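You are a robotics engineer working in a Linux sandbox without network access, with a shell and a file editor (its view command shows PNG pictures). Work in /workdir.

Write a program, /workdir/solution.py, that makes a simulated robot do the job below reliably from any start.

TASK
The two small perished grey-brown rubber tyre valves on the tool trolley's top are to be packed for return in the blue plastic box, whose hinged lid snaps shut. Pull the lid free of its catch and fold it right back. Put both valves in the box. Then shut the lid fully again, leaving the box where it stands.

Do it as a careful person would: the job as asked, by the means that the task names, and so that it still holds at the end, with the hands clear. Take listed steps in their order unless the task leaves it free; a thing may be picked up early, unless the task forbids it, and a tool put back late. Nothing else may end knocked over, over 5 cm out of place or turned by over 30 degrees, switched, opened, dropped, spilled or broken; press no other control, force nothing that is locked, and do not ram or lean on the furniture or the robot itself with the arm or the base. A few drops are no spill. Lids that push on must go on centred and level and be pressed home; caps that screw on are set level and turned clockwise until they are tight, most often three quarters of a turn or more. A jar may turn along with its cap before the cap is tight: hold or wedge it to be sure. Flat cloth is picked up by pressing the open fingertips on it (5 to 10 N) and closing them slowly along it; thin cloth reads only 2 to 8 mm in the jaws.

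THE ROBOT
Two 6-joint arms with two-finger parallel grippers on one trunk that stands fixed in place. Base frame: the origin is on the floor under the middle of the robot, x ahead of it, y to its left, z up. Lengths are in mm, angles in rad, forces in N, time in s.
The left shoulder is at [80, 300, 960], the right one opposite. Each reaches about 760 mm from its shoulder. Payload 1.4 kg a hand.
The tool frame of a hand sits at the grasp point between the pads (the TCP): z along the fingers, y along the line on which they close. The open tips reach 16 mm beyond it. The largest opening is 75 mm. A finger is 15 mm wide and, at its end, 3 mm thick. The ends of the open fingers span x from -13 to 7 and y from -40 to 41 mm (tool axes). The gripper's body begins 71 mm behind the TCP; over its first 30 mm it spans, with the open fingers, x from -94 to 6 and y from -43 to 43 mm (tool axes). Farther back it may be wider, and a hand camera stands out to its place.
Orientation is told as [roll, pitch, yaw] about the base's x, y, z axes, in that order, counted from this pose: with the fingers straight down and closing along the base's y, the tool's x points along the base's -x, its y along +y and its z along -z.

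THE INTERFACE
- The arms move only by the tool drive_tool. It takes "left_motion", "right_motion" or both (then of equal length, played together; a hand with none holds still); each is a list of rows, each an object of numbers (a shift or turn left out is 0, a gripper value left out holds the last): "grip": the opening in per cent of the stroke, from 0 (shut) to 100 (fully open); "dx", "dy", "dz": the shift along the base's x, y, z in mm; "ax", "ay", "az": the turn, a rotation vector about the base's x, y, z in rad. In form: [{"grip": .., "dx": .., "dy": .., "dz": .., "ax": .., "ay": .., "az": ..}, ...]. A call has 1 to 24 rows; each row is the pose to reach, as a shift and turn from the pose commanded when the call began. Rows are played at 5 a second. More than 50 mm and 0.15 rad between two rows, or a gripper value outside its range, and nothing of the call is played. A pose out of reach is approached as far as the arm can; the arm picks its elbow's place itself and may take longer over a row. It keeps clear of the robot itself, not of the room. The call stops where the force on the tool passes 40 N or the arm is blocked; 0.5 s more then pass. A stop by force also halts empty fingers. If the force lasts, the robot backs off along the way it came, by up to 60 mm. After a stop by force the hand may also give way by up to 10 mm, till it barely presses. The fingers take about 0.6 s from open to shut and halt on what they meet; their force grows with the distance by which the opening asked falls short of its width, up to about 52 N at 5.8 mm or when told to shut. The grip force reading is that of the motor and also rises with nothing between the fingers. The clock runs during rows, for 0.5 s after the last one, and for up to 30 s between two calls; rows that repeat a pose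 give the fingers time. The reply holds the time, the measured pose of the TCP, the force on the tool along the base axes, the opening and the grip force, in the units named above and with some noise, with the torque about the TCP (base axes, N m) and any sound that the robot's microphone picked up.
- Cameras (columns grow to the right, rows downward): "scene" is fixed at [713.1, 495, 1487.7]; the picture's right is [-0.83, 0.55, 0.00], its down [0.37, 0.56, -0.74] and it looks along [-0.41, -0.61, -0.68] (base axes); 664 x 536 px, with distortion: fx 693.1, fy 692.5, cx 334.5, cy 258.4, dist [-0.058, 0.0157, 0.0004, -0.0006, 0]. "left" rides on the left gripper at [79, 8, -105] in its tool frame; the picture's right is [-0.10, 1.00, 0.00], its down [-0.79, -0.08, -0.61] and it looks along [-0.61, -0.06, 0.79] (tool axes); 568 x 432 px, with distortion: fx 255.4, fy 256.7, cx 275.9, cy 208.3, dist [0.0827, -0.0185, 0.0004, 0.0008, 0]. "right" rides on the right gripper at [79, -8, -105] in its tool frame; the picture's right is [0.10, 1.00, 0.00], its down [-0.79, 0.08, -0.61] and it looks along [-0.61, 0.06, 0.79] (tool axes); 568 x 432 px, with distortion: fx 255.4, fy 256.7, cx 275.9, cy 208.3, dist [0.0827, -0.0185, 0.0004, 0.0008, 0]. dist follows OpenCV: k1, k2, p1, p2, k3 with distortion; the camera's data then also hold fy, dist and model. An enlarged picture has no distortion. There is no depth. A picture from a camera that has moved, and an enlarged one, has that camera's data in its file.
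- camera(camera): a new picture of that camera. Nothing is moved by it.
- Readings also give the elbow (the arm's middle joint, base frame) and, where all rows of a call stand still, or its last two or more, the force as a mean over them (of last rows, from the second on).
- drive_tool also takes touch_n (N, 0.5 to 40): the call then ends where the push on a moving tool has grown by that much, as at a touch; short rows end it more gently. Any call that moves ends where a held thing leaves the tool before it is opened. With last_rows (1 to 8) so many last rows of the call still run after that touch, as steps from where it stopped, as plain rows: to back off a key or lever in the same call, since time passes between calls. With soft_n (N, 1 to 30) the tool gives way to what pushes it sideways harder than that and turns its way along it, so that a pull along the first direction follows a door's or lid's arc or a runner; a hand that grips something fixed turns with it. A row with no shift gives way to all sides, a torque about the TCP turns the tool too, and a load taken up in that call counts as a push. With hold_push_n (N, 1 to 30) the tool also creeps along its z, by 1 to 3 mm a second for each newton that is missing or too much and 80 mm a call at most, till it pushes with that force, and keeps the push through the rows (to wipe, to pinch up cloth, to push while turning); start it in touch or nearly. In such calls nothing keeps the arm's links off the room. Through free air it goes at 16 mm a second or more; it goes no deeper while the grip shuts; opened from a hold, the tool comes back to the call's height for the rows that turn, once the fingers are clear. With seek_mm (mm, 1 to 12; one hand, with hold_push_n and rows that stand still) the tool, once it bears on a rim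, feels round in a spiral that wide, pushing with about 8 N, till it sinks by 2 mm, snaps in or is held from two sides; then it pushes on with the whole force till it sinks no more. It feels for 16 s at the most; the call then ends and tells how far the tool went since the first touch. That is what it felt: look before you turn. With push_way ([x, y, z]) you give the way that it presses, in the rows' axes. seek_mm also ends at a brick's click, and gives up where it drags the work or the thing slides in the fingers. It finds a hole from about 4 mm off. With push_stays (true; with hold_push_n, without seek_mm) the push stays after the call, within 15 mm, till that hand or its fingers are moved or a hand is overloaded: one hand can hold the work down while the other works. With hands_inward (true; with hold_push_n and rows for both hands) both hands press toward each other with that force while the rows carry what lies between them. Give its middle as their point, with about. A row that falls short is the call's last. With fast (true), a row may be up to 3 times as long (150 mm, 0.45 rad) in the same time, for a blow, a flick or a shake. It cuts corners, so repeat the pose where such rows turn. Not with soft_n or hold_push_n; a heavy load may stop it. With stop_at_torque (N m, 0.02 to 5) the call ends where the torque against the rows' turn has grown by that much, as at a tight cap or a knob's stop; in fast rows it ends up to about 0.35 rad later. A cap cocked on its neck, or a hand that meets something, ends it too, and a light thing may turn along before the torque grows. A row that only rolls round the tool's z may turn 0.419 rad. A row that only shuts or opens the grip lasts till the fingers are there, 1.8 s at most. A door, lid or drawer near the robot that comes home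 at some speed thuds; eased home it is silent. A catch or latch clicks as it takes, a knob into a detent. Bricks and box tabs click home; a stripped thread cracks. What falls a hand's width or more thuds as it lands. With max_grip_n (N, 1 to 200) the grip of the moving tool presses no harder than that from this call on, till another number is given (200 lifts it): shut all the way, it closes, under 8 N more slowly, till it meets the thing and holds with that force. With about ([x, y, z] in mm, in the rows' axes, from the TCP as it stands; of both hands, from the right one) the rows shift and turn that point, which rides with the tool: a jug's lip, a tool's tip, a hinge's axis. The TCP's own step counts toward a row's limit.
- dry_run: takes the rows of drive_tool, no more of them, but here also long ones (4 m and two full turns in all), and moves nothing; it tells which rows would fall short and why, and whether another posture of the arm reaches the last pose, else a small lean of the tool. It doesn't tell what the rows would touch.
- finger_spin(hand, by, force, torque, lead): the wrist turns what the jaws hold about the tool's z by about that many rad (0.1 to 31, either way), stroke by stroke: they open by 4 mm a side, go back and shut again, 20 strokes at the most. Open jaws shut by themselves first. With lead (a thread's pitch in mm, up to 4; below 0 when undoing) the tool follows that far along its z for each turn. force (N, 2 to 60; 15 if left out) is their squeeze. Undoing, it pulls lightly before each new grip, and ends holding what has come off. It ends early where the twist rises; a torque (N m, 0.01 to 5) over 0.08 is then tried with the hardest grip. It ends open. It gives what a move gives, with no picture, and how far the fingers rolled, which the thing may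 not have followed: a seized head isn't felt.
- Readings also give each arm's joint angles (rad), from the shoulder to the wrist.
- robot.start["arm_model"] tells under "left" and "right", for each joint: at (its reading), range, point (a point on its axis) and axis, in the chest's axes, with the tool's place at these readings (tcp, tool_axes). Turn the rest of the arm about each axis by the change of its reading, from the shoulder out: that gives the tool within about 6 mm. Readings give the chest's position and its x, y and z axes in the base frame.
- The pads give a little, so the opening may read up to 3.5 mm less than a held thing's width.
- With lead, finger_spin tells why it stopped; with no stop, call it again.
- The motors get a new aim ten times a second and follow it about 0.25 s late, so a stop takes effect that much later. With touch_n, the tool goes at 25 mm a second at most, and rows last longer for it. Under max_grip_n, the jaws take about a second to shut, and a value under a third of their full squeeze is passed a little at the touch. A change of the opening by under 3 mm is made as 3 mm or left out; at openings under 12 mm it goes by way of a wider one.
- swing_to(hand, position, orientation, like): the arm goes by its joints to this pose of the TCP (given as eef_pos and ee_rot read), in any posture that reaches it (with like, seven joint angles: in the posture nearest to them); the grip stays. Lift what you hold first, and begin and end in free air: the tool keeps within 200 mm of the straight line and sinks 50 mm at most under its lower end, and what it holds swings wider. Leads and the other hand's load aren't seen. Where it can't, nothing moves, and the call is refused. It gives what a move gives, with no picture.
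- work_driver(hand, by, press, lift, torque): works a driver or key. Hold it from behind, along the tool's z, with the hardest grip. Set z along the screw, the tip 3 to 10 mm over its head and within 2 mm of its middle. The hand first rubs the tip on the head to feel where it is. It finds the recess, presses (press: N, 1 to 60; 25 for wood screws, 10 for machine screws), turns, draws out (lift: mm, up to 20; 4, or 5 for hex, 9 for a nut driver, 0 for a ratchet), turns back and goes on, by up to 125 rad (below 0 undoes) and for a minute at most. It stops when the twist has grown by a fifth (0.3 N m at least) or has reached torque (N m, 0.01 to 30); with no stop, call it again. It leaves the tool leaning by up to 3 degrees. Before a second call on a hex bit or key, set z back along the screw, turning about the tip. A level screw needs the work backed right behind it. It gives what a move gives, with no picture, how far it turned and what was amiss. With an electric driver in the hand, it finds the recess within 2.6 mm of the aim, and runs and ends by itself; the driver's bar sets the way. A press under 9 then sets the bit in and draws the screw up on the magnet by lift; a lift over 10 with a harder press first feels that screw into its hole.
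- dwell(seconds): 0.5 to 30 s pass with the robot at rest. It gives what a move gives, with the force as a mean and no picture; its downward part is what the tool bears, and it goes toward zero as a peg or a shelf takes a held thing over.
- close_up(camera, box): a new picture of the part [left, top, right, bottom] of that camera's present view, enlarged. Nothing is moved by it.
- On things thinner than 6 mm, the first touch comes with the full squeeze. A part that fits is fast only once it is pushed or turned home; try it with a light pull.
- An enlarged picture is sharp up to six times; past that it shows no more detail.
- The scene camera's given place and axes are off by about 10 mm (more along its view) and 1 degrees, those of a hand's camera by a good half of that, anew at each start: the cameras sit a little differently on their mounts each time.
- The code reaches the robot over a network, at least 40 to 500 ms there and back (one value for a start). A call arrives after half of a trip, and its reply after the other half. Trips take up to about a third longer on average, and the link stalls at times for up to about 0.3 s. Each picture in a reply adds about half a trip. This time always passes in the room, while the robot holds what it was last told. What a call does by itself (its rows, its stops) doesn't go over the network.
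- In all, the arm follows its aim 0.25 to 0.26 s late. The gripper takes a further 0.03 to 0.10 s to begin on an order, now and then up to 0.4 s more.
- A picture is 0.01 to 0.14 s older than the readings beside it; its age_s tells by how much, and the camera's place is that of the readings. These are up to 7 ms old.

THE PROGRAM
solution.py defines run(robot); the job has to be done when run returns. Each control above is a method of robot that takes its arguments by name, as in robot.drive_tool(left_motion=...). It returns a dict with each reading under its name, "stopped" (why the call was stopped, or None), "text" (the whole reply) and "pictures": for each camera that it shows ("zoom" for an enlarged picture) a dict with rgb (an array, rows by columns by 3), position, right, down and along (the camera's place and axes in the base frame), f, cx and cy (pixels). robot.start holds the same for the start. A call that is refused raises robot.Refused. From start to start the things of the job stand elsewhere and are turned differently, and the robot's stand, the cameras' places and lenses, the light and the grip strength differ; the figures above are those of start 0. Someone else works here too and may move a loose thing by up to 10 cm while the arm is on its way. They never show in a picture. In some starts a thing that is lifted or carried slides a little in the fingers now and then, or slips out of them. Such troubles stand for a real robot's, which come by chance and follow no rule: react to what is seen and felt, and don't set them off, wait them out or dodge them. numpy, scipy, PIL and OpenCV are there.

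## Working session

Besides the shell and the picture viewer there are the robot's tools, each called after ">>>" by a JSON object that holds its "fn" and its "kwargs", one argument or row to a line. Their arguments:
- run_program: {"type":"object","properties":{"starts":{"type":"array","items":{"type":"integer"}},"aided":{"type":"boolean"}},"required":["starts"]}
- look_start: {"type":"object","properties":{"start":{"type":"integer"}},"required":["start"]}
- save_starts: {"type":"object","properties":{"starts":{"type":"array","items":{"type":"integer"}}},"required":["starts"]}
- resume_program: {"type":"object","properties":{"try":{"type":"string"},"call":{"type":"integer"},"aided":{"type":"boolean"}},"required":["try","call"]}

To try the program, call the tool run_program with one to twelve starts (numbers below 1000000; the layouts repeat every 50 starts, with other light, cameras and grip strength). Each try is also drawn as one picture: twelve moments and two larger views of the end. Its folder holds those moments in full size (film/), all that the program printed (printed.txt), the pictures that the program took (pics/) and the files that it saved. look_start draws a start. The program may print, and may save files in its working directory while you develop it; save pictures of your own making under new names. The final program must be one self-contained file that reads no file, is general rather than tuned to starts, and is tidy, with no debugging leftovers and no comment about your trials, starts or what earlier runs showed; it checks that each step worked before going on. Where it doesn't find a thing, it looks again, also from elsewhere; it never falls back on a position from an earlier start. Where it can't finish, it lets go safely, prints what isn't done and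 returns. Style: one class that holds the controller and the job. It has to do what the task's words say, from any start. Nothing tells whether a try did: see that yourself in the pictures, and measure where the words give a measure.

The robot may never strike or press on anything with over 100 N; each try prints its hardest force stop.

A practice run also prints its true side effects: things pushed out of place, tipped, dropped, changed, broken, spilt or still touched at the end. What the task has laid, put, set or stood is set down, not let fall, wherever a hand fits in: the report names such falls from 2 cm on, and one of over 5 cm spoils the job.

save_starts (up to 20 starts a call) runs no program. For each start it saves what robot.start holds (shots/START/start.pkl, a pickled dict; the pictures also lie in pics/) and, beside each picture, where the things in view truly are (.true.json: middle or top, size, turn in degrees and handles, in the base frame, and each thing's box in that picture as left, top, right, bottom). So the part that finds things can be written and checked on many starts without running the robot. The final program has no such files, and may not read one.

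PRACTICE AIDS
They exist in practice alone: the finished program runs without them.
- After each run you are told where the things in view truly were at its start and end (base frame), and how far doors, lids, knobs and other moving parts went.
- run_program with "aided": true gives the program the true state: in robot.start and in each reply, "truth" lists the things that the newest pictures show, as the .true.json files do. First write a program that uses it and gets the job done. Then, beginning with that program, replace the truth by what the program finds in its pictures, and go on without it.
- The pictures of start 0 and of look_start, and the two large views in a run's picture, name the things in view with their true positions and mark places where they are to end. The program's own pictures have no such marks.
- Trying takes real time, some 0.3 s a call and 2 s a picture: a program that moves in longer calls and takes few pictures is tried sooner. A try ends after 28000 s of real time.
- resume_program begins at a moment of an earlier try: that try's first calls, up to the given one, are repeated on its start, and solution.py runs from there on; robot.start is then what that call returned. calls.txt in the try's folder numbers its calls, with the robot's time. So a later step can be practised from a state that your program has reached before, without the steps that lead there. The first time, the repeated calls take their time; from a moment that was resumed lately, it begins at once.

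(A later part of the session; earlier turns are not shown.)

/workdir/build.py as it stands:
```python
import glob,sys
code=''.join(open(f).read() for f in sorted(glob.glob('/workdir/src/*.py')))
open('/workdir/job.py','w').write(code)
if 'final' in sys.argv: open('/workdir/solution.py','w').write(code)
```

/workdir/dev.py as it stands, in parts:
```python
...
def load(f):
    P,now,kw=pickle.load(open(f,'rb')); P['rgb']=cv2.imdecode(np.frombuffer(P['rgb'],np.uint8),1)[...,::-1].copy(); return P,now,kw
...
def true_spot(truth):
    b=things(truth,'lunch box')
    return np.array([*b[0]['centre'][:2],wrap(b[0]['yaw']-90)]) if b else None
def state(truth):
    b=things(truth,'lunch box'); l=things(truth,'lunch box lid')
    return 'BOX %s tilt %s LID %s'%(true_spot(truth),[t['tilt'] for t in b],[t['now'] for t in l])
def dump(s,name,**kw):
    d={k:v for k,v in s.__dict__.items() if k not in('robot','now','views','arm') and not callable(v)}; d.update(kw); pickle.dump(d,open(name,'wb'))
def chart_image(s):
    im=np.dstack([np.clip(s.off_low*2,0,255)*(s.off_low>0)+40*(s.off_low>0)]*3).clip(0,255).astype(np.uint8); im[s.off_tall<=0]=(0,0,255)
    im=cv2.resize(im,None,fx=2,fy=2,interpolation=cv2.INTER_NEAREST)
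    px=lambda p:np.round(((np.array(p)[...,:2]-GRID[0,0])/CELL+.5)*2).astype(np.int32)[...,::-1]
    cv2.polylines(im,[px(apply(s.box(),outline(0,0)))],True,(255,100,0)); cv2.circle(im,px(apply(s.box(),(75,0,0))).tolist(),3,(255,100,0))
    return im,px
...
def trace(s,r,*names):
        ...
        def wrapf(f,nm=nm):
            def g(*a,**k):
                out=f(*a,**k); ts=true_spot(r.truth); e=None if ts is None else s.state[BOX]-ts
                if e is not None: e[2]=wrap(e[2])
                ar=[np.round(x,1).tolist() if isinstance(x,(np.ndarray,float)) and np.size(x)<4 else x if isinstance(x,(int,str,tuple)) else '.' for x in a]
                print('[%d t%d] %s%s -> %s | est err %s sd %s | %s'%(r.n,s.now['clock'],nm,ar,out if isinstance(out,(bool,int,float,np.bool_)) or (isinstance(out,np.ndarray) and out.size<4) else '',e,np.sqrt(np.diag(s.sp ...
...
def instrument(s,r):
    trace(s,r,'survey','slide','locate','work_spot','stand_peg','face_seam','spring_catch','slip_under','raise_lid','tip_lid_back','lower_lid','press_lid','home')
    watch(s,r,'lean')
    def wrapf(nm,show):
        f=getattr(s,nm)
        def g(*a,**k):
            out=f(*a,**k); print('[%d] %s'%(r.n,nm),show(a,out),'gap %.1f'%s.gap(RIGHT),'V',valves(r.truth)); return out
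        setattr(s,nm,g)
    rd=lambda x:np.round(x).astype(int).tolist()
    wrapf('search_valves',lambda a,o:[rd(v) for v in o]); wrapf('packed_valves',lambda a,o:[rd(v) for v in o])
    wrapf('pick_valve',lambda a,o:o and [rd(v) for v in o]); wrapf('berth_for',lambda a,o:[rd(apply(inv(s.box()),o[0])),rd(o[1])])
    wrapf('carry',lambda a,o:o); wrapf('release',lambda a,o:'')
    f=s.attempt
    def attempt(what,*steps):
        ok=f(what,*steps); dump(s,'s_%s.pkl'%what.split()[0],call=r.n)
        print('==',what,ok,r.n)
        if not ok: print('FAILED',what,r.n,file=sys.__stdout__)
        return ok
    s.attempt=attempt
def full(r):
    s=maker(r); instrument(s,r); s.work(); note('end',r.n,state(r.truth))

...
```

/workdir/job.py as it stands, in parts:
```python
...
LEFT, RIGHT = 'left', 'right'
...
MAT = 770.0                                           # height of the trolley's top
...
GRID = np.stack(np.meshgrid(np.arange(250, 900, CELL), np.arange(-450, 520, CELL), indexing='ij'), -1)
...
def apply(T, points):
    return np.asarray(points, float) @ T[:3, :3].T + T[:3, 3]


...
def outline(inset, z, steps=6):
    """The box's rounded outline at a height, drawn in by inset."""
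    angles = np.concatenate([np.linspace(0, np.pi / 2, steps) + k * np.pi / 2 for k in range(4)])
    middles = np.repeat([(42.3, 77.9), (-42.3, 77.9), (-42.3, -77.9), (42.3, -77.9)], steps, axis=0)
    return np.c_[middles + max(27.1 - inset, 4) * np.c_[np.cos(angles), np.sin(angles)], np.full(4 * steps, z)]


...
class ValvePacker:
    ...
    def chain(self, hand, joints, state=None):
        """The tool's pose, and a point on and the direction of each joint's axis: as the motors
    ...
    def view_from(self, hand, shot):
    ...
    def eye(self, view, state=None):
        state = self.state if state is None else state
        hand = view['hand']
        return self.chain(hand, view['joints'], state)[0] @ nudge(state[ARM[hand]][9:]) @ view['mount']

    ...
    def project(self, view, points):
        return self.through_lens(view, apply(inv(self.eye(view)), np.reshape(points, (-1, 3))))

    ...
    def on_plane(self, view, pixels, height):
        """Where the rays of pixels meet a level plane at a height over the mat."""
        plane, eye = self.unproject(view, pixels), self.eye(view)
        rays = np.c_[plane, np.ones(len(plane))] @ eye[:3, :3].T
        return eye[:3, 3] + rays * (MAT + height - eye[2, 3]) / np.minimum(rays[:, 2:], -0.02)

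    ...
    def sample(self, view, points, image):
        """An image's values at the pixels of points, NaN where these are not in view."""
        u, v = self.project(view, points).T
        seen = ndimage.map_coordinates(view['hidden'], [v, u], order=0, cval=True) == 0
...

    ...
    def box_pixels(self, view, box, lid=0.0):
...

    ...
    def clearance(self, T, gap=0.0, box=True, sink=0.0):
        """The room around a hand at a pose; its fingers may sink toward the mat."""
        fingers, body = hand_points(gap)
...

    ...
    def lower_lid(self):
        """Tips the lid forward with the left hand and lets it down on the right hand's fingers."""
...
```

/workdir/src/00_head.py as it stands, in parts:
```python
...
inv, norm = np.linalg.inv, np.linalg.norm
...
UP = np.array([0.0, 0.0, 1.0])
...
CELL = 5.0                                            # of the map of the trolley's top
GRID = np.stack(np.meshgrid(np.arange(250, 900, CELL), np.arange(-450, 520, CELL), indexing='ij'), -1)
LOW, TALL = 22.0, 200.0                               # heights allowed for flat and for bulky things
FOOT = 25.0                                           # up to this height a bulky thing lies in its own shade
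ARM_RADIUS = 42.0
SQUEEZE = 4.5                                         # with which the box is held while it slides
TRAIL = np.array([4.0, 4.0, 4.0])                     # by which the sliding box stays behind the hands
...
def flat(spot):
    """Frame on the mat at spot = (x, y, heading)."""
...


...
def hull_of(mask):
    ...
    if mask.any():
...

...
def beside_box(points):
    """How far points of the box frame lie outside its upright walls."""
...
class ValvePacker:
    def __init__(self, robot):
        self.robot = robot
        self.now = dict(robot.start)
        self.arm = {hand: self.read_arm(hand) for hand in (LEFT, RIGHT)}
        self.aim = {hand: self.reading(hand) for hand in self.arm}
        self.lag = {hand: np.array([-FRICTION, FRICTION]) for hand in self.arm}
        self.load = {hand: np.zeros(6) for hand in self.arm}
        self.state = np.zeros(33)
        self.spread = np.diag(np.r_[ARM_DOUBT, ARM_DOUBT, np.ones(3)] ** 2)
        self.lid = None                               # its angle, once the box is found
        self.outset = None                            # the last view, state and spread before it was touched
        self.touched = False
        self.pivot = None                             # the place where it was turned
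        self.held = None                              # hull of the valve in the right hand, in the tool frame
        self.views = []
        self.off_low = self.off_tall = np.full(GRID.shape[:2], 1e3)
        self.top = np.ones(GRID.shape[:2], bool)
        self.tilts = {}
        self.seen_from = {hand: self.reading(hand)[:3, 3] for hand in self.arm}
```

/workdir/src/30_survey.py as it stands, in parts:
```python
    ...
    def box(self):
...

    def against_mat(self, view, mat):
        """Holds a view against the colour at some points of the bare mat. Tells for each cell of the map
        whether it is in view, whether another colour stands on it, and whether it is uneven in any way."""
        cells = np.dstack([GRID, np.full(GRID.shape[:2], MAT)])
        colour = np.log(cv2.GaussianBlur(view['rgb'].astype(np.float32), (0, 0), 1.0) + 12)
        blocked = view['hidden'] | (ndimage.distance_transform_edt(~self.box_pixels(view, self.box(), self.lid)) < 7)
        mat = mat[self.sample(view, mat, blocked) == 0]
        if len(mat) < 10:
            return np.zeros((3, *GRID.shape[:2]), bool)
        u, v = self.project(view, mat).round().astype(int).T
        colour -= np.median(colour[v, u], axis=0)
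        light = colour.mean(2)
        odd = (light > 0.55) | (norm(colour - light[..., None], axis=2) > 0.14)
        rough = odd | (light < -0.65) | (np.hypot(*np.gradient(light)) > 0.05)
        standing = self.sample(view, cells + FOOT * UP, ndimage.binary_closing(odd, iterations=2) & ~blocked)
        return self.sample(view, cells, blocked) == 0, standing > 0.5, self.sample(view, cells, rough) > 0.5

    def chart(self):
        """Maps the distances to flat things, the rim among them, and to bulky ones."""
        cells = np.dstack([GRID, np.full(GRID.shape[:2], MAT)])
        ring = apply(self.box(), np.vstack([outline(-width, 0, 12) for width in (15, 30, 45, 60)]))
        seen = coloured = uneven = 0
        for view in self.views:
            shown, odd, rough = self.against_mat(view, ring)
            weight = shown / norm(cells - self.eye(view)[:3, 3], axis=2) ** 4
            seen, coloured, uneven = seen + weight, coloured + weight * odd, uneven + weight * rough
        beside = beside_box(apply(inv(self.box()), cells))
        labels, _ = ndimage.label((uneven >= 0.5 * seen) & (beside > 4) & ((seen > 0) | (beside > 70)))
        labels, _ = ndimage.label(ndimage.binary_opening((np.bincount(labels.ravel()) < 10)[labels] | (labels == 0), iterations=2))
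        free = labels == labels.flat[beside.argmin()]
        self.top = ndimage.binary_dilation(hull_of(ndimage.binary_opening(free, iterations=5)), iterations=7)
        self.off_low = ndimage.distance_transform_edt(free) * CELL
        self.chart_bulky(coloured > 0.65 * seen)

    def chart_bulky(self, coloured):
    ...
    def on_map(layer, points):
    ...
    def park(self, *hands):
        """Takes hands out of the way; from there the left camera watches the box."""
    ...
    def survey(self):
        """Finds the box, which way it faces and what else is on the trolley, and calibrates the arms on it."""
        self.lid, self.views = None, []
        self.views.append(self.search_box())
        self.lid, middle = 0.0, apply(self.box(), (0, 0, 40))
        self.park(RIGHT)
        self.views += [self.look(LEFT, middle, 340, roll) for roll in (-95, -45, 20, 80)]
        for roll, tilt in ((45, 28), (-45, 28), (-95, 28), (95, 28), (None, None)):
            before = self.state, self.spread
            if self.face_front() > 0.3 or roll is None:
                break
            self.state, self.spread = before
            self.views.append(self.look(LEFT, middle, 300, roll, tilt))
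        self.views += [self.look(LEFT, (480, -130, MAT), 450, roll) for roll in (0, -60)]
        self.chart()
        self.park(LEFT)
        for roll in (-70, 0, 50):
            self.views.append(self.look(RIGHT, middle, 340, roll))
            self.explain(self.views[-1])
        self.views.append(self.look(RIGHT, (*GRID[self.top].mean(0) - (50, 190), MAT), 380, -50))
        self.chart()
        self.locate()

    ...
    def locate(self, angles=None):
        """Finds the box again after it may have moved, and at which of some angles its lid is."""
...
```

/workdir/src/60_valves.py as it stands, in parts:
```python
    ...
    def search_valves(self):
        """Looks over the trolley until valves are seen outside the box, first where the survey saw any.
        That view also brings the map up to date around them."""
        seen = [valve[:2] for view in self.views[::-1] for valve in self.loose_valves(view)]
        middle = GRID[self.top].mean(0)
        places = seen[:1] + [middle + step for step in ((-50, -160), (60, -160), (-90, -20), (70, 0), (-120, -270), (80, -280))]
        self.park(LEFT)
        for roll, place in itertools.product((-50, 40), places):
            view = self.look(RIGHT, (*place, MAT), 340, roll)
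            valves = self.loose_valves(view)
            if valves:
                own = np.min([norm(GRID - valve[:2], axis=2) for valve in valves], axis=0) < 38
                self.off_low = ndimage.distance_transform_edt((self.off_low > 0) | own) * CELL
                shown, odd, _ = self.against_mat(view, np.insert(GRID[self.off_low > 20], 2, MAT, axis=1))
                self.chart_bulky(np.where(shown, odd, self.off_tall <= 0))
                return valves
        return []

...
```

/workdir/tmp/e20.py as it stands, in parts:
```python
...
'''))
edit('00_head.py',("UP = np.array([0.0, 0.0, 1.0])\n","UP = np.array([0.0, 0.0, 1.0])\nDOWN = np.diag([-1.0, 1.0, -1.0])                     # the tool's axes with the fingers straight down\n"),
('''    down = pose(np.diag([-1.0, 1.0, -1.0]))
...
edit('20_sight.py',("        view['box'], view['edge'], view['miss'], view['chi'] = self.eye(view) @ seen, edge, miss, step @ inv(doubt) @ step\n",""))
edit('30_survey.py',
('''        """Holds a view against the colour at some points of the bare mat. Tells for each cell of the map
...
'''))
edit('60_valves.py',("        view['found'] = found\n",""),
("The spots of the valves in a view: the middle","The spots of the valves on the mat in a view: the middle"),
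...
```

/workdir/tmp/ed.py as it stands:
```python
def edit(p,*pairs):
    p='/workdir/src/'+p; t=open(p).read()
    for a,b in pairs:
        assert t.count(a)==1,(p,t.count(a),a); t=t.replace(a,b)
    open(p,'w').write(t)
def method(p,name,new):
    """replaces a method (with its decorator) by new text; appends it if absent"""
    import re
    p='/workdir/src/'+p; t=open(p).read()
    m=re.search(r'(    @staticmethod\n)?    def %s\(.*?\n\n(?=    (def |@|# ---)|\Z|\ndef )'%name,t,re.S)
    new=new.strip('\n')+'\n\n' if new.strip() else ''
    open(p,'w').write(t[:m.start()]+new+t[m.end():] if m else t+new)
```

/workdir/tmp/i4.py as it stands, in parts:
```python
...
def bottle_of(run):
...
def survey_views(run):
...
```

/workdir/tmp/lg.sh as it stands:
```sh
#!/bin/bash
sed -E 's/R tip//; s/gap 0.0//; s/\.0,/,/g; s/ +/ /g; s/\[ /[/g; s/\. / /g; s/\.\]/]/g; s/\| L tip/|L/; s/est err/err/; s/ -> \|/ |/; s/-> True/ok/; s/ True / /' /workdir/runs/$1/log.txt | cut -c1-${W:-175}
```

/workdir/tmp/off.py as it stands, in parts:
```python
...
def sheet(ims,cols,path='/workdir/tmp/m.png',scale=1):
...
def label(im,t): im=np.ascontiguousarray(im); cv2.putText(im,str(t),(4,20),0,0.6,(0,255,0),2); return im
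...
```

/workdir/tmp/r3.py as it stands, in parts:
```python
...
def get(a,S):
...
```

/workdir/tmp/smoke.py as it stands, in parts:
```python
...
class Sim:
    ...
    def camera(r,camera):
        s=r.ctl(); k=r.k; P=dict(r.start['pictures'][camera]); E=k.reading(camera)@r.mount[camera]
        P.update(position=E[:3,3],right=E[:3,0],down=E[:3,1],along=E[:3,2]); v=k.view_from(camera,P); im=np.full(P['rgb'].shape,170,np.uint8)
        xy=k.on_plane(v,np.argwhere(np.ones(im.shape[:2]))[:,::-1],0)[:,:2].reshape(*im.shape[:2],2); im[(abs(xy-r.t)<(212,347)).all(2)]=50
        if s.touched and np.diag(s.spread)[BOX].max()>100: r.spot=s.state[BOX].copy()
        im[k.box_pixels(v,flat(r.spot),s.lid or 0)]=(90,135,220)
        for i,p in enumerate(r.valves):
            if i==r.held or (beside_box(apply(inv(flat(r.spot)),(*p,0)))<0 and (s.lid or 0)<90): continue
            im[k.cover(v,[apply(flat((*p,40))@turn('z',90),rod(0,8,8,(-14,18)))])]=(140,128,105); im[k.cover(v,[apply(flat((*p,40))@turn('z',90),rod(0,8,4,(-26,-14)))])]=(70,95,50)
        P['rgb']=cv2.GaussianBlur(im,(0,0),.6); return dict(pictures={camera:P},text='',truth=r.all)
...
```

View /workdir/tmp/m.png

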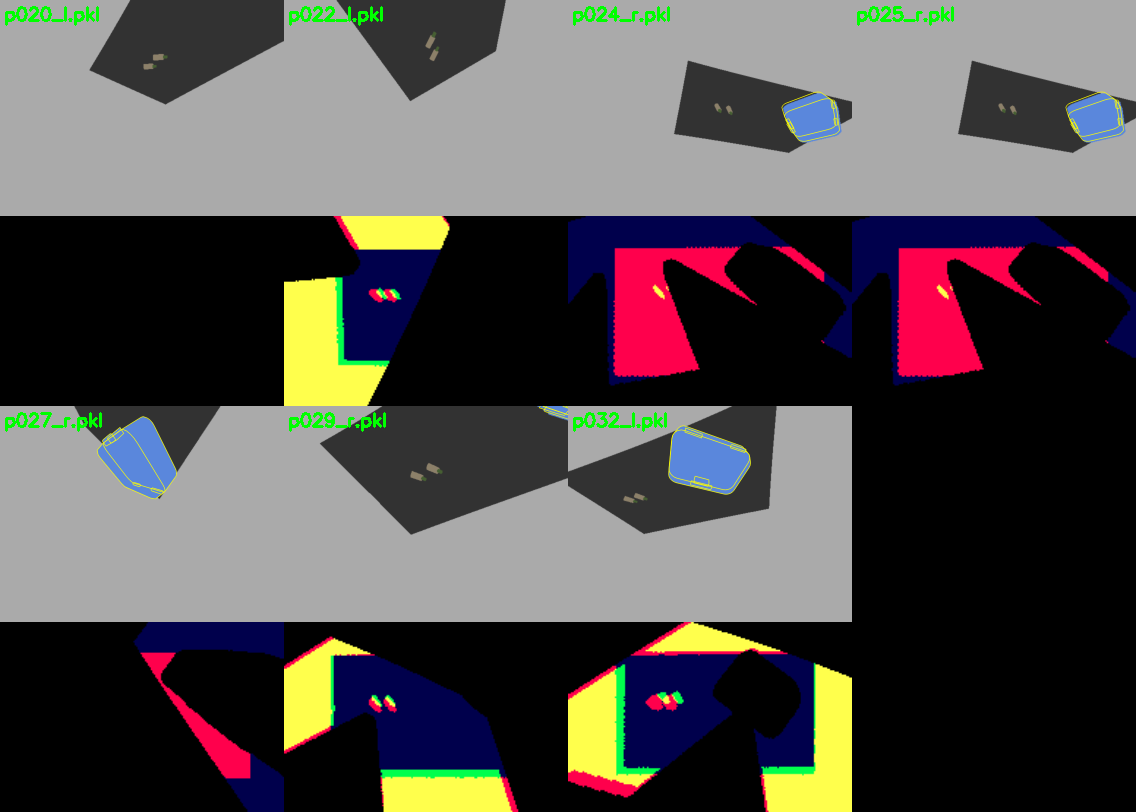

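```bash
cd /workdir/tmp && cat > e21.py <<'E'
from ed import *
edit('30_survey.py',
('''    def chart(self):
        """Maps the distances to flat things, the rim among them, and to bulky ones."""
        cells = np.dstack([GRID, np.full(GRID.shape[:2], MAT)])
        ring = apply(self.box(), np.vstack([outline(-width, 0, 12) for width in (15, 30, 45, 60)]))
''','''    def bare_mat(self):
        return np.insert(GRID[self.off_low > 20], 2, MAT, axis=1)

    def chart(self, mat):
        """Maps the distances to flat things, the rim among them, and to bulky ones, given points of the bare mat."""
        cells = np.dstack([GRID, np.full(GRID.shape[:2], MAT)])
'''),("self.against_mat(view, ring)","self.against_mat(view, mat)"),
('''        self.chart()
        self.park(LEFT)
''','''        self.chart(apply(self.box(), np.vstack([outline(-width, 0, 12) for width in (15, 30, 45, 60)])))
        self.chart(self.bare_mat())
        self.park(LEFT)
'''),('''        self.chart()
        self.locate()''','''        self.chart(self.bare_mat())
        self.locate()'''))
edit('60_valves.py',("self.against_mat(view, np.insert(GRID[self.off_low > 20], 2, MAT, axis=1))","self.against_mat(view, self.bare_mat())"))
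t=open('smoke.py').read()
t=t.replace("        if s.touched and","        xy=k.on_plane(v,np.argwhere(np.ones(im.shape[:2]))[:,::-1],20)[:,:2].reshape(*im.shape[:2],2); im[(abs(xy-r.t)<(232,367)).all(2)&(im[...,0]>50)]=22\n        if s.touched and")
open('smoke.py','w').write(t)
E
python e21.py && (cd ..; python build.py) && cat > i7.py <<'E'
from i4 import *
ims=[]
for run in '054_start52 054_start55 054_start59 054_start61 053_start57 053_start125'.split():
    s=survey_views(run); t=bottle_of(run); a=np.arange(8)*np.pi/4; ring=t+36*np.c_[np.cos(a),np.sin(a)]
    V=s.views; s.views=[v for v in V if v['hand']==LEFT]
    s.chart(apply(s.box(), np.vstack([outline(-width, 0, 12) for width in (15, 30, 45, 60)]))); s.chart(s.bare_mat()); s.views=V; s.chart(s.bare_mat())
    print(run[-3:],s.on_map(s.off_tall,ring).round())
    im,px=chart_image(s); cv2.circle(im,px(t).tolist(),int(36/5*2),(0,255,0)); ims.append(im)
sheet(ims,3)
E
python i7.py; timeout 400 python smoke.py 3 2>&1 | tail -5 | cut -c1-200
```

```text
t52 [  8.  31.  37.  33.  20.   1. -19. -19.]
t55 [ -7.  -2.  -5.  -8.   2.  -1. -14. -24.]
t59 [ -1.  -1.  -2.   8.  17.  11. -14. -19.]
t61 [ -9.  -5. -23.  -4.   9.   6. -19. -24.]
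t57 [ -1.  14.  23.  24.  18.   3. -18. -18.]
125 [ 9. 17. 22. 23. 18. 10. -6. -2.]
FAILED shutting the lid 128
end 149 BOX [459. 206. -37.] tilt [0, 0, 0] LID [-0.0, -0.0, -0.0]
```

View /workdir/tmp/m.png

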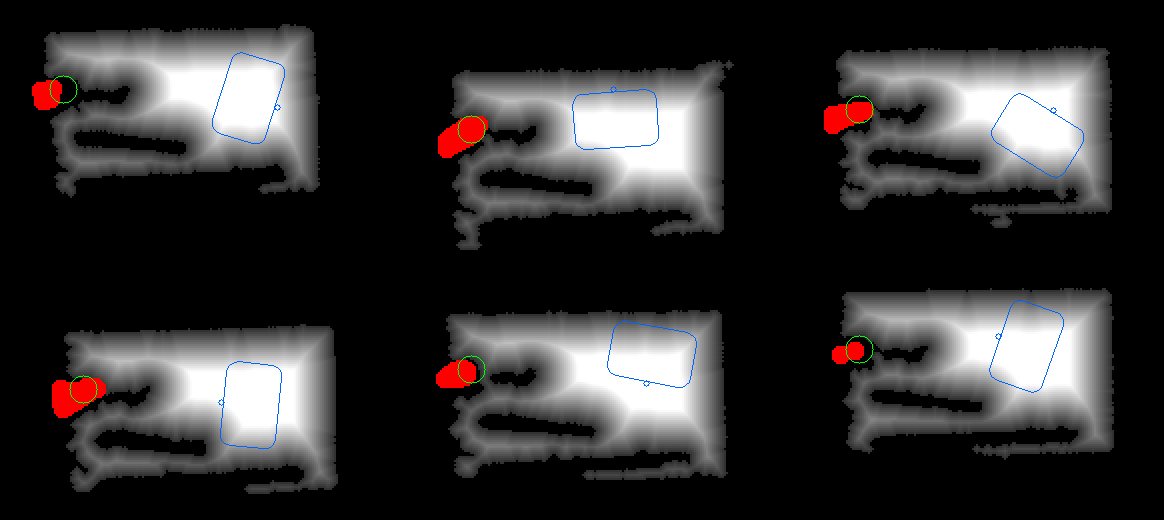

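```bash
cd /workdir/tmp && cat > e22.py <<'E'
from ed import *
method('30_survey.py','against_mat','''    def against_mat(self, view, mat):
        """Holds a view against the colour at some points of the bare mat. Votes for each cell of the map,
        the more strongly the nearer it is: that another colour stands on it, that none does, that it is
        uneven in any way, and that it is not."""
        cells = np.dstack([GRID, np.full(GRID.shape[:2], MAT)])
        colour = np.log(cv2.GaussianBlur(view['rgb'].astype(np.float32), (0, 0), 1.0) + 12)
        blocked = view['hidden'] | (ndimage.distance_transform_edt(~self.box_pixels(view, self.box(), self.lid)) < 7)
        view, mat = dict(view, hidden=blocked), mat[self.sample(view, mat, blocked) == 0]
        if len(mat) < 10:
            return np.zeros((4, *GRID.shape[:2]))
        u, v = self.project(view, mat).round().astype(int).T
        colour -= np.median(colour[v, u], axis=0)
        light = colour.mean(2)
        odd = (light > 0.55) | (norm(colour - light[..., None], axis=2) > 0.14)
        rough = self.sample(view, cells, odd | (light < -0.65) | (np.hypot(*np.gradient(light)) > 0.05))
        standing = self.sample(view, cells + FOOT * UP, ndimage.binary_closing(odd, iterations=2))
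        return np.nan_to_num([standing, 1 - standing, rough, 1 - rough]) / norm(cells - self.eye(view)[:3, 3], axis=2) ** 4
''')
method('30_survey.py','chart','''    def chart(self, mat):
        """Maps the distances to flat things, the rim among them, and to the bottle, given points of the bare mat."""
        self.votes = sum(self.against_mat(view, mat) for view in self.views)
        uneven, even = self.votes[2:]
        beside = beside_box(apply(inv(self.box()), np.insert(GRID, 2, MAT, axis=2)))
        labels, _ = ndimage.label((uneven >= even) & (beside > 4) & ((uneven > 0) | (beside > 70)))
        specks = np.bincount(labels.ravel()) < 10
        labels, _ = ndimage.label(ndimage.binary_opening(specks[labels] | (labels == 0), iterations=2))
        free = labels == labels.flat[beside.argmin()]
        self.top = ndimage.binary_dilation(hull_of(ndimage.binary_opening(free, iterations=5)), iterations=7)
        self.off_low = ndimage.distance_transform_edt(free) * CELL
        self.chart_bottle()
''')
method('30_survey.py','chart_bulky','''    def chart_bottle(self):
        """Takes the bottle to stand where a disc of its size is the most coloured, and the mat around it the least."""
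        coloured, bare = self.votes[:2] / (self.votes[:2].sum(0) + 1e-30) * self.top
        radius = np.hypot(*np.mgrid[-11:12, -11:12]) * CELL
        disc, ring = radius < BOTTLE_RADIUS - 3, abs(radius - BOTTLE_RADIUS - 12) < 7
        filled, rimmed = ndimage.convolve(coloured, disc / disc.sum()), ndimage.convolve(bare, ring / ring.sum())
        best = np.argmax(filled + rimmed * (filled > 0.5))
        if filled.flat[best] > 0.5:
            self.off_tall = norm(GRID - GRID.reshape(-1, 2)[best], axis=2) - BOTTLE_RADIUS
''')
edit('00_head.py',("# heights allowed for flat and for bulky things","# heights allowed for flat things and for the bottle"),
("FOOT = 25.0                                           # up to this height a bulky thing lies in its own shade\nARM_RADIUS = 42.0\n","FOOT = 20.0                                           # up to this height the bottle lies in its own shade\nBOTTLE_RADIUS, ARM_RADIUS = 38.0, 44.0\n"),
("        self.top = np.ones","        self.votes = None\n        self.top = np.ones"))
edit('60_valves.py',('''                shown, odd, _ = self.against_mat(view, self.bare_mat())
                self.chart_bulky(np.where(shown, odd, self.off_tall <= 0))
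''','''                self.votes = self.votes / 2 + self.against_mat(view, self.bare_mat())
                self.chart_bottle()
'''))
E
python e22.py && (cd ..; python build.py) && cat > i7.py <<'E'
from i4 import *
import re
ims=[]
for run in '054_start52 054_start55 054_start59 054_start61 053_start57 053_start125'.split():
    s=survey_views(run); t=bottle_of(run); e=lambda:GRID.reshape(-1,2)[s.off_tall.argmin()]-t
    V=s.views; s.views=[v for v in V if v['hand']==LEFT]
    s.chart(apply(s.box(), np.vstack([outline(-width, 0, 12) for width in (15, 30, 45, 60)]))); s.chart(s.bare_mat()); s.views=V; s.chart(s.bare_mat()); e1=e()
    im,px=chart_image(s); cv2.circle(im,px(t).tolist(),int(36/5*2),(0,255,0)); ims.append(im)
    n=int(re.search(r'\[(\d+)\] search_valves',open('../runs/%s/log.txt'%run).read()).group(1))
    P,now,kw=load(glob.glob('../runs/%s/p%03d_*'%(run,n))[0]); s.now.update(now); d=pickle.load(open('../runs/%s/s_opening.pkl'%run,'rb')); s.state=d['state']; s.lid=105
    s.votes=s.votes+s.against_mat(s.view_from('right',P),s.bare_mat()); s.chart_bottle(); print(run[-3:],e1,e())
    ims.append(cv2.resize((s.votes[0]/(s.votes[:2].sum(0)+1e-30)*200+55*s.top).astype(np.uint8),None,fx=2,fy=2))
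sheet(ims,4,scale=.75)
E
python i7.py
```

```text
t52 [ 0. 10.] [0. 5.]
t55 [ 0. 10.] [0. 5.]
t59 [-5. 10.] [-5.  0.]
t61 [ 5. 10.] [5. 5.]
t57 [10.  0.] [0. 0.]
125 [-5. 15.] [-5.  5.]
```

View /workdir/tmp/m.png

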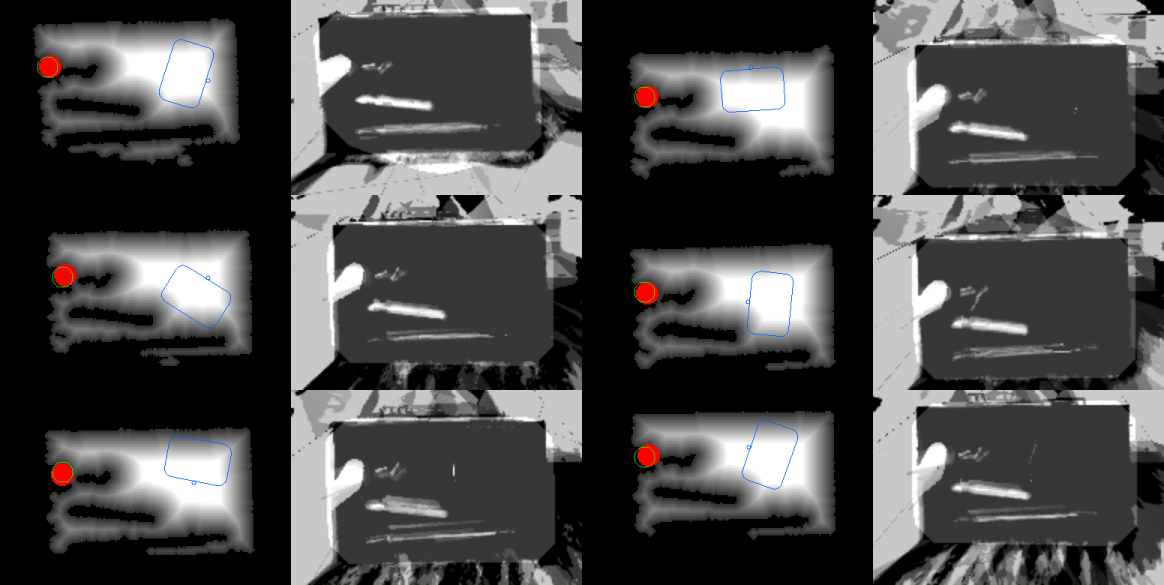

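```bash
cd /workdir/tmp && cat > e23.py <<'E'
from ed import *
edit('30_survey.py',("np.argmax(filled + rimmed * (filled > 0.5))","np.argmax(1.5 * filled + rimmed * (filled > 0.6))"),("filled.flat[best] > 0.5","filled.flat[best] > 0.6"))
t=open('../dev.py').read()
t=t.replace("""    f=s.attempt
""","""    cb=s.chart_bottle
    def chart_bottle(): cb(); s.bottles=getattr(s,'bottles',[])+[GRID.reshape(-1,2)[s.off_tall.argmin()].astype(int).tolist()]
    s.chart_bottle=chart_bottle
    f=s.attempt
""").replace("print('==',what,ok,r.n)","print('==',what,ok,r.n,s.bottles[2:] if what[0] in 'tp' and hasattr(s,'bottles') else '')")
t=t.replace("ok=f(what,*steps); dump","ok=f(what,*steps); dump").replace("                out=f(*a,**k); ts=true_spot(r.truth);","                out=f(*a,**k); os.makedirs('st',exist_ok=True); dump(s,'st_%d.pkl'%r.n,call=r.n) if nm in('locate','face_seam','slide') else 0; ts=true_spot(r.truth);").replace("os.makedirs('st',exist_ok=True); ","")
open('../dev.py','w').write(t)
E
python e23.py && (cd ..; python build.py) && python i7.py && timeout 400 python smoke.py 3 2>&1 | tail -5 | cut -c1-200; df -h /workdir | tail -1
```

```text
t52 [0. 5.] [0. 5.]
t55 [ 0. 10.] [0. 0.]
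t59 [0. 0.] [-5.  0.]
t61 [ 5. 10.] [5. 5.]
t57 [10.  0.] [0. 0.]
125 [-5. 10.] [-5.  5.]
FAILED opening the lid and packing the valves 91
end 105 BOX [459. 206. -37.] tilt [0, 0, 0] LID [-0.0, -0.0, -0.0]
/dev/vda        252G  3.2G   78G   4% /
```

>>> {"fn": "run_program", "kwargs": {
  "starts": [61,52,55],
  "aided": true
}}

```text
start 61: the program ran to its end; ended at 423 s after 206 calls; force stops 2, the hardest at 43 N; side effects: lunch box tipped; lunch box was pushed out of place; picture: runs/058_start61/film.png
truly, at the start (base frame, mm): lunch box lid middle [610.0, 169.0, 837.0], turned to -0.0 degrees (shut 0.0, open 105.0); perished snap-in valve middle [573.0, -100.0, 779.0], turned -133.0 degrees; perished snap-in valve middle [573.0, -149.0, 779.0], turned -172.0 degrees; leak finder bottle middle [570.0, -245.0, 865.0], turned -110.0 degrees; lunch box middle [610.0, 172.0, 791.0], turned -8.0 degrees; sockets drawer middle [538.0, 45.0, 676.0], slid to 0.0 (shut 0.0, open 349.0); paste brush middle [693.0, -73.0, 778.0], turned -98.0 degrees; spanners drawer middle [538.0, 45.0, 601.0], slid to 0.0 (shut 0.0, open 349.0)
truly, at the end (base frame, mm): lunch box lid middle [629.0, 310.0, 806.0], turned to 105.0 degrees (shut 0.0, open 105.0); perished snap-in valve middle [554.0, 203.0, 796.0], turned -48.0 degrees; lunch box top [591.0, 161.0, 820.0], turned -14.0 degrees; perished snap-in valve middle [630.0, 196.0, 783.0], turned 100.0 degrees; leak finder bottle middle [570.0, -245.0, 865.0], turned -110.0 degrees; lunch box middle [594.0, 174.0, 832.0], turned -14.0 degrees
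truly, parts that move: lunch box lid turns from 0 (shut) to 105 (open) degrees: -0 at the start, -0 to 105 on the way, 105 at the end; sockets drawer slides from 0 (shut) to 349 (open) mm: 0 at the start, 0 to 0 on the way, 0 at the end; spanners drawer slides from 0 (shut) to 349 (open) mm: 0 at the start, 0 to 0 on the way, 0 at the end; valves drawer slides from 0 (shut) to 349 (open) mm: 0 at the start, 0 to 0 on the way, 0 at the end; green air seal drawer slides from 0 (shut) to 120 (open) mm: -0 at the start, -0 to -0 on the way, -0 at the end; air tools drawer slides from 0 (shut) to 349 (open) mm: 0 at the start, 0 to 0 on the way, 0 at the end
FAILED shutting the lid 183
FAILED leaving the box where it stood 205
end 206 BOX [ 594.  174. -104.] tilt [49] LID [105.0]

start 52: the program ran to its end; ended at 309 s after 166 calls; force stops 0; side effects: none; picture: runs/058_start52/film.png
truly, at the start (base frame, mm): lunch box lid middle [492.0, 168.0, 837.0], turned to -0.0 degrees (shut 0.0, open 105.0); perished snap-in valve middle [473.0, -150.0, 779.0], turned -133.0 degrees; perished snap-in valve middle [473.0, -199.0, 779.0], turned -172.0 degrees; leak finder bottle middle [470.0, -295.0, 865.0], turned -110.0 degrees; lunch box middle [491.0, 165.0, 791.0], turned 161.0 degrees; paste brush middle [593.0, -123.0, 778.0], turned -98.0 degrees; sockets drawer middle [438.0, -5.0, 676.0], slid to 0.0 (shut 0.0, open 349.0); spanners drawer middle [438.0, -5.0, 601.0], slid to 0.0 (shut 0.0, open 349.0); long tyre lever middle [690.0, -5.0, 777.0], turned -88.0 degrees
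truly, at the end (base frame, mm): lunch box lid middle [496.0, 170.0, 837.0], turned to -0.0 degrees (shut 0.0, open 105.0); leak finder bottle middle [470.0, -295.0, 865.0], turned -110.0 degrees; lunch box middle [495.0, 167.0, 791.0], turned 166.0 degrees; paste brush middle [593.0, -123.0, 778.0], turned -98.0 degrees; fire hose nozzle middle [620.0, -515.0, 975.0], turned -90.0 degrees
truly, parts that move: lunch box lid turns from 0 (shut) to 105 (open) degrees: -0 at the start, -0 to 105 on the way, -0 at the end; sockets drawer slides from 0 (shut) to 349 (open) mm: 0 at the start, 0 to 0 on the way, 0 at the end; spanners drawer slides from 0 (shut) to 349 (open) mm: 0 at the start, 0 to 0 on the way, 0 at the end; found parts drawer slides from 0 (shut) to 120 (open) mm: 0 at the start, 0 to 0 on the way, 0 at the end; valves drawer slides from 0 (shut) to 349 (open) mm: 0 at the start, 0 to 0 on the way, 0 at the end; old nuts drawer slides from 0 (shut) to 120 (open) mm: 0 at the start, 0 to 0 on the way, 0 at the end; black wheel nut drawer slides from 0 (shut) to 120 (open) mm: 0 at the start, 0 to 0 on the way, 0 at the end; white hub ring drawer slides from 0 (shut) to 120 (open) mm: 0 at the start, 0 to 0 on the way, 0 at the end
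end 166 BOX [495. 167.  76.] tilt [0] LID [-0.0]

start 55: the program ran to its end; ended at 304 s after 165 calls; force stops 0; side effects: none; picture: runs/058_start55/film.png
truly, at the start (base frame, mm): lunch box lid middle [540.0, 117.0, 837.0], turned to -0.0 degrees (shut 0.0, open 105.0); perished snap-in valve middle [573.0, -100.0, 779.0], turned -133.0 degrees; perished snap-in valve middle [573.0, -149.0, 779.0], turned -172.0 degrees; leak finder bottle middle [570.0, -245.0, 865.0], turned -110.0 degrees; lunch box middle [543.0, 117.0, 791.0], turned -87.0 degrees; sockets drawer middle [538.0, 45.0, 676.0], slid to 0.0 (shut 0.0, open 349.0); paste brush middle [693.0, -73.0, 778.0], turned -98.0 degrees; spanners drawer middle [538.0, 45.0, 601.0], slid to 0.0 (shut 0.0, open 349.0)
truly, at the end (base frame, mm): lunch box lid middle [543.0, 118.0, 837.0], turned to -0.0 degrees (shut 0.0, open 105.0); leak finder bottle middle [570.0, -245.0, 865.0], turned -110.0 degrees; lunch box middle [545.0, 118.0, 791.0], turned -86.0 degrees
truly, parts that move: lunch box lid turns from 0 (shut) to 105 (open) degrees: -0 at the start, -0 to 105 on the way, -0 at the end; sockets drawer slides from 0 (shut) to 349 (open) mm: 0 at the start, 0 to 0 on the way, 0 at the end; spanners drawer slides from 0 (shut) to 349 (open) mm: 0 at the start, 0 to 0 on the way, 0 at the end; valves drawer slides from 0 (shut) to 349 (open) mm: 0 at the start, 0 to 0 on the way, 0 at the end; air tools drawer slides from 0 (shut) to 349 (open) mm: 0 at the start, 0 to 0 on the way, 0 at the end; found parts drawer slides from 0 (shut) to 120 (open) mm: 0 at the start, 0 to 0 on the way, 0 at the end; green air seal drawer slides from 0 (shut) to 120 (open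) mm: -0 at the start, -0 to -0 on the way, -0 at the end; purple hub ring drawer slides from 0 (shut) to 120 (open) mm: 0 at the start, 0 to 0 on the way, 0 at the end
end 165 BOX [ 545.  118. -176.] tilt [0] LID [-0.0]
```

```bash
cd /workdir/tmp && W=170 ./lg.sh 058_start61 | grep -v " lean " | grep -v "berth_for\|locate\[\]"; tail -n 12 smoke/log.txt | cut -c1-100 | grep -i "not done"
```

```text
[36 t59] survey[] | err [0.2 2.1 2.2] sd [6.7 6.8 1 ] | BOX [610 172 -98] tilt [0] LID [-0.0]
== the whole job 36 [[570, -240]]
[36 t59] work_spot[] -> [540 140 -108] | err [0.2 2.1 2.2] sd [6.7 6.8 1 ] | BOX [610 172 -98] tilt [0] LID [-0.0]
[43 t77] slide[(180, 0), '.'] | err [-1.8 1.5 0.5] sd [6.4 6.3 0.7] | BOX [553 132 -109] tilt [0] LID [-0.0]
[49 t87] stand_peg[] | err [-0.9 1.4 0.5] sd [6.7 6.7 1.2] | BOX [553 132 -109] tilt [0] LID [-0.0]
[51 t88] face_seam[] -> False | err [0.3 1.8 0.5] sd [6.5 6.3 0.8] | BOX [553 132 -109] tilt [0] LID [-0.0]
 !! call 64 ['stopped in row 2 (right hand): the force on the tool passed its limit at 40 N (the readings are from after the stop); the commanded pose is now the me']
[65 t108] spring_catch['.', 30] | err [12.9 20.5 4.5] sd [8.9 8.7 2.2] | BOX [546 130 -113] tilt [8] LID [0.0]
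[67 t108] face_seam[] -> False | err [3.8 2.3 0.3] sd [8.6 6.7 0.9] | BOX [549 132 -111] tilt [0] LID [-0.0]
 !! call 81 ['stopped in row 2 (right hand): the force on the tool passed its limit at 43 N (the readings are from after the stop); the commanded pose is now the me']
[82 t130] spring_catch['.', 33] | err [4.3 9.6 -0.7] sd [10.5 9 2.2] | BOX [555 142 -110] tilt [0] LID [2.6]
[84 t131] face_seam[] ok | err [1.3 2.6 1 ] sd [6.8 6.3 0.9] | BOX [555 142 -110] tilt [0] LID [2.6]
[92 t140] slip_under[] ok | err [1.4 4.6 0.9] sd [7.8 6.6 0.7] | BOX [555 141 -110] tilt [0] LID [4.6]
[95 t150] raise_lid[] | err [3.4 9.6 0.9] sd [14.3 13.7 4.1] | BOX [553 136 -110] tilt [0] LID [105.0]
[98 t159] locate[(105, 0, 2.6, 60, 66, 72, 78, 85.0)] | err [-1.4 3.2 0.6] sd [8.9 8.8 0.6] | BOX [553 136 -110] tilt [0] LID [105.0]
== opening the lid and packing the valves 98 
[101] search_valves [[569, -155, 104], [574, -104, 144]] V [[573, -100, 779, -133, 0], [573, -149, 779, -172, 0]]
[110] pick_valve [[573, -104, 779], [21, -24, -48]] gap 13.4 V [[571, -98, 809, -126, 1], [573, -149, 779, -172, 0]]
[112] carry gap 13.3 V [[498, 154, 828, -23, 14], [573, -149, 779, -172, 0]]
[117] release gap 27.4 V [[510, 156, 782, -23, 45], [573, -149, 779, -172, 0]]
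[120] packed_valves [[508, 163, 783]] gap 27.4 V [[510, 156, 782, -23, 45], [573, -149, 779, -172, 0]]
[123] search_valves [[570, -155, 104]] V [[510, 156, 782, -23, 45], [573, -149, 779, -172, 0]]
[133] pick_valve [[571, -155, 779], [12, -36, 108]] gap 13.0 V [[510, 156, 782, -23, 45], [568, -149, 804, -155, 1]]
[135] carry gap 13.0 V [[510, 156, 782, -23, 45], [577, 135, 850, 144, 80]]
[140] release gap 27.0 V [[510, 156, 782, -23, 45], [573, 149, 782, -161, 45]]
[143] packed_valves [[509, 159, 783], [572, 146, 783]] gap 27.0 V [[510, 156, 782, -23, 45], [573, 149, 782, -161, 45]]
== packing both valves 143 [[570, -240], [565, -240], [565, -240]]
[148 t271] lower_lid[] | err [-0.1 -3.2 2.5] sd [14.2 14.2 2.7] | BOX [553 139 -112] tilt [0] LID [105.0]
[151 t277] locate[(105, 0, 2.6, 60, 66, 72, 78, 85.0)] | err [-0.7 0.5 0.5] sd [11.8 11.8 0.5] | BOX [553 139 -112] tilt [0] LID [105.0]
[156 t297] lower_lid[] | err [0.3 -2.5 2.5] sd [14.3 14.3 2.7] | BOX [552 142 -114] tilt [0] LID [105.0]
[159 t303] locate[(105, 0, 2.6, 60, 66, 72, 78, 85.0)] | err [-0.6 0.3 0 ] sd [11.8 11.8 0.5] | BOX [552 142 -114] tilt [0] LID [105.0]
[164 t322] lower_lid[] | err [0.4 -3.7 4 ] sd [14.3 14.3 2.7] | BOX [551 146 -118] tilt [0] LID [105.0]
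[167 t328] locate[(105, 0, 2.6, 60, 66, 72, 78, 85.0)] | err [-0.5 1 0.5] sd [11.8 11.8 0.5] | BOX [551 146 -118] tilt [0] LID [105.0]
[172 t347] lower_lid[] | err [-0.5 -2 1.5] sd [14.3 14.3 2.7] | BOX [551 149 -119] tilt [0] LID [105.0]
[175 t353] locate[(105, 0, 2.6, 60, 66, 72, 78, 85.0)] | err [-0.9 0.3 0 ] sd [11.8 11.8 0.6] | BOX [551 149 -119] tilt [0] LID [105.0]
[180 t372] lower_lid[] | err [-0.9 -2.7 2 ] sd [14.3 14.3 2.7] | BOX [551 152 -121] tilt [0] LID [105.0]
[183 t378] locate[(105, 0, 2.6, 60, 66, 72, 78, 85.0)] | err [-1.2 0.4 0.2] sd [11.8 11.8 0.6] | BOX [551 152 -121] tilt [0] LID [105.0]
Not done: shutting the lid (its catch did not take).
== shutting the lid False 183 
[186 t381] home[] -> [608.7 173.4 263.6] | err [-1.1 0.6 0.2] sd [11.8 11.8 0.5] | BOX [551 152 -121] tilt [0] LID [105.0]
Not done: leaving the box where it stood (the box is no longer to be seen).
== leaving the box where it stood False 205 
end 206 BOX [594 174 -104] tilt [49] LID [105.0]
Not done: opening the lid and packing the valves (the box could not be turned within reach of the ha
```

```bash
cd /workdir/tmp && cat > i8.py <<'E'
from r3 import *
run='058_start61'; s,v,now=get(run+':143',run+'/s_packing.pkl'); spot=s.state[BOX].copy()
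def follow(plans,gaps=None,*a,**k):
    for h in plans:
        print(h)
        for j,_ in plans[h]:
            P=s.chain(h,j,s.state)[0]; p=apply(inv(s.box())@P,TIP); print(p.round().astype(int),round(s.clearance(P)),j.round(1).tolist() if h==LEFT and len(plans[h])>18 else '',end=' | ')
        print(); T=s.chain(h,j)[0]; s.now.update({h+'_eef_pos':T[:3,3],h+'_ee_rot':Rotation.from_matrix(T[:3,:3]@DOWN).as_euler('xyz'),h+'_joint angles':np.insert(j,2,0)})
s.follow=follow; s.lower_lid()
E
python i8.py | cut -c1-1500
```

```text
left
[ -2 -94 230] 100  | [-24 -69 220] 73  | [-49 -47 210] 47  | [-79 -27 201] 23  | [-112  -11  193] 11  | [-149    0  186] 13  | 
right
[ 480 -155  272] 211  | [ 446 -127  268] 179  | [ 412 -100  264] 158  | [377 -76 261] 137  | [343 -54 259] 117  | [309 -34 258] 103  | [276 -17 257] 94  | [244  -2 256] 91  | [214   9 255] 91  | [185  18 254] 82  | [158  24 253] 80  | [134  26 251] 76  | [112  26 249] 72  | [ 92  23 246] 70  | [ 75  18 241] 59  | [ 61  10 236] 42  | [ 50   0 229] 43  | [ 49   1 194] 43  | [ 50   0 160] 43  | 
right
[ 26   0 156] 67  | [  3   0 152] 73  | [-20   0 148] 67  | 
left
[-148    0  169] 6 [-0.2, 0.9, 0.7, 1.1, 0.8, -0.6] | [-147    0  152] 6 [-0.2, 0.9, 0.8, 1.1, 0.8, -0.6] | [-146    0  136] 6 [-0.2, 0.9, 0.8, 1.0, 0.8, -0.6] | [-146    0  119] 7 [-0.2, 1.0, 0.8, 1.0, 0.8, -0.6] | [-136    0  127] -1 [-0.1, 1.0, 0.6, 1.2, 0.8, -0.6] | [-126    0  135] -10 [-0.1, 0.9, 0.8, 1.0, 0.8, -0.5] | [-114    0  140] -16 [-0.1, 0.9, 0.8, 1.0, 0.8, -0.5] | [-102    0  145] -16 [-0.1, 0.9, 0.8, 1.1, 0.8, -0.5] | [-91   0 148] -15 [-0.1, 1.0, 0.6, 1.2, 0.8, -0.5] | [-80   0 149] -11 [-0.1, 1.0, 0.6, 1.2, 0.8, -0.5] | [-71   0 150] -6 [-0.0, 1.0, 0.7, 1.2, 0.8, -0.4] | [-62   0 149] -4 [-0.0, 1.0, 0.7, 1.2, 0.8, -0.4] | [-55   0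 148] -2 [-0.0, 1.0, 0.7, 1.2, 0.8, -0.4] | [-47   0 147] -1 [0.0, 1.0, 0.7, 1.2, 0.8, -0.4] | [-42   0 146] 1 [0.0, 1.0, 0.7, 1.2, 0.8, -0.4] | [-53   0 157] 4 [-0.0, 1.0, 0.6, 1.2, 0.8, -0.4] | [-64   0 168] 6 [-0.0, 1.0, 0.6, 1.2, 0.8, -0.4] | [-75   0 180] 10 [-0.0, 1.0, 0.6, 1.2, 0.8, -0.4] | [-75   1 195] 19 [-0.0, 0.9, 0.6, 1.2, 0.8, -0.4] | [-75   1 210] 27 [-0.0, 0.9, 0.6, 1.2, 0.8, -0.4] | [-75   1 225] 35 [-0.0, 0.9, 0.6, 1.2, 0.8, -0.4] | [-75   2 240] 45 [-0.1, 0.8, 0.6, 1.2, 0.8, -0.3] | 
right
[-11   0 142] 61  | [ -2   0 135] 54  | [  5   0 128] 47  | [ 13   0 121] 40  | [ 19   0 113] 37  | [ 25   0 105] 38  | [29  0 96] 31  | [34  0 87] 26  | [36  0 80] 20  | [38  0 73] 15  | [41  0 61] 8  | [41  0 55] 4  | [51  0 54] 4  | [60  0 53] 4  | [70  0 53] 6  | [80  0 52] 11  | [86  0 53] 16  | [92  0 55] 18  | [93  0 64] 19  | [95  0 72] 20  | [96  0 81] 23  | [98  0 90] 26  | 
```

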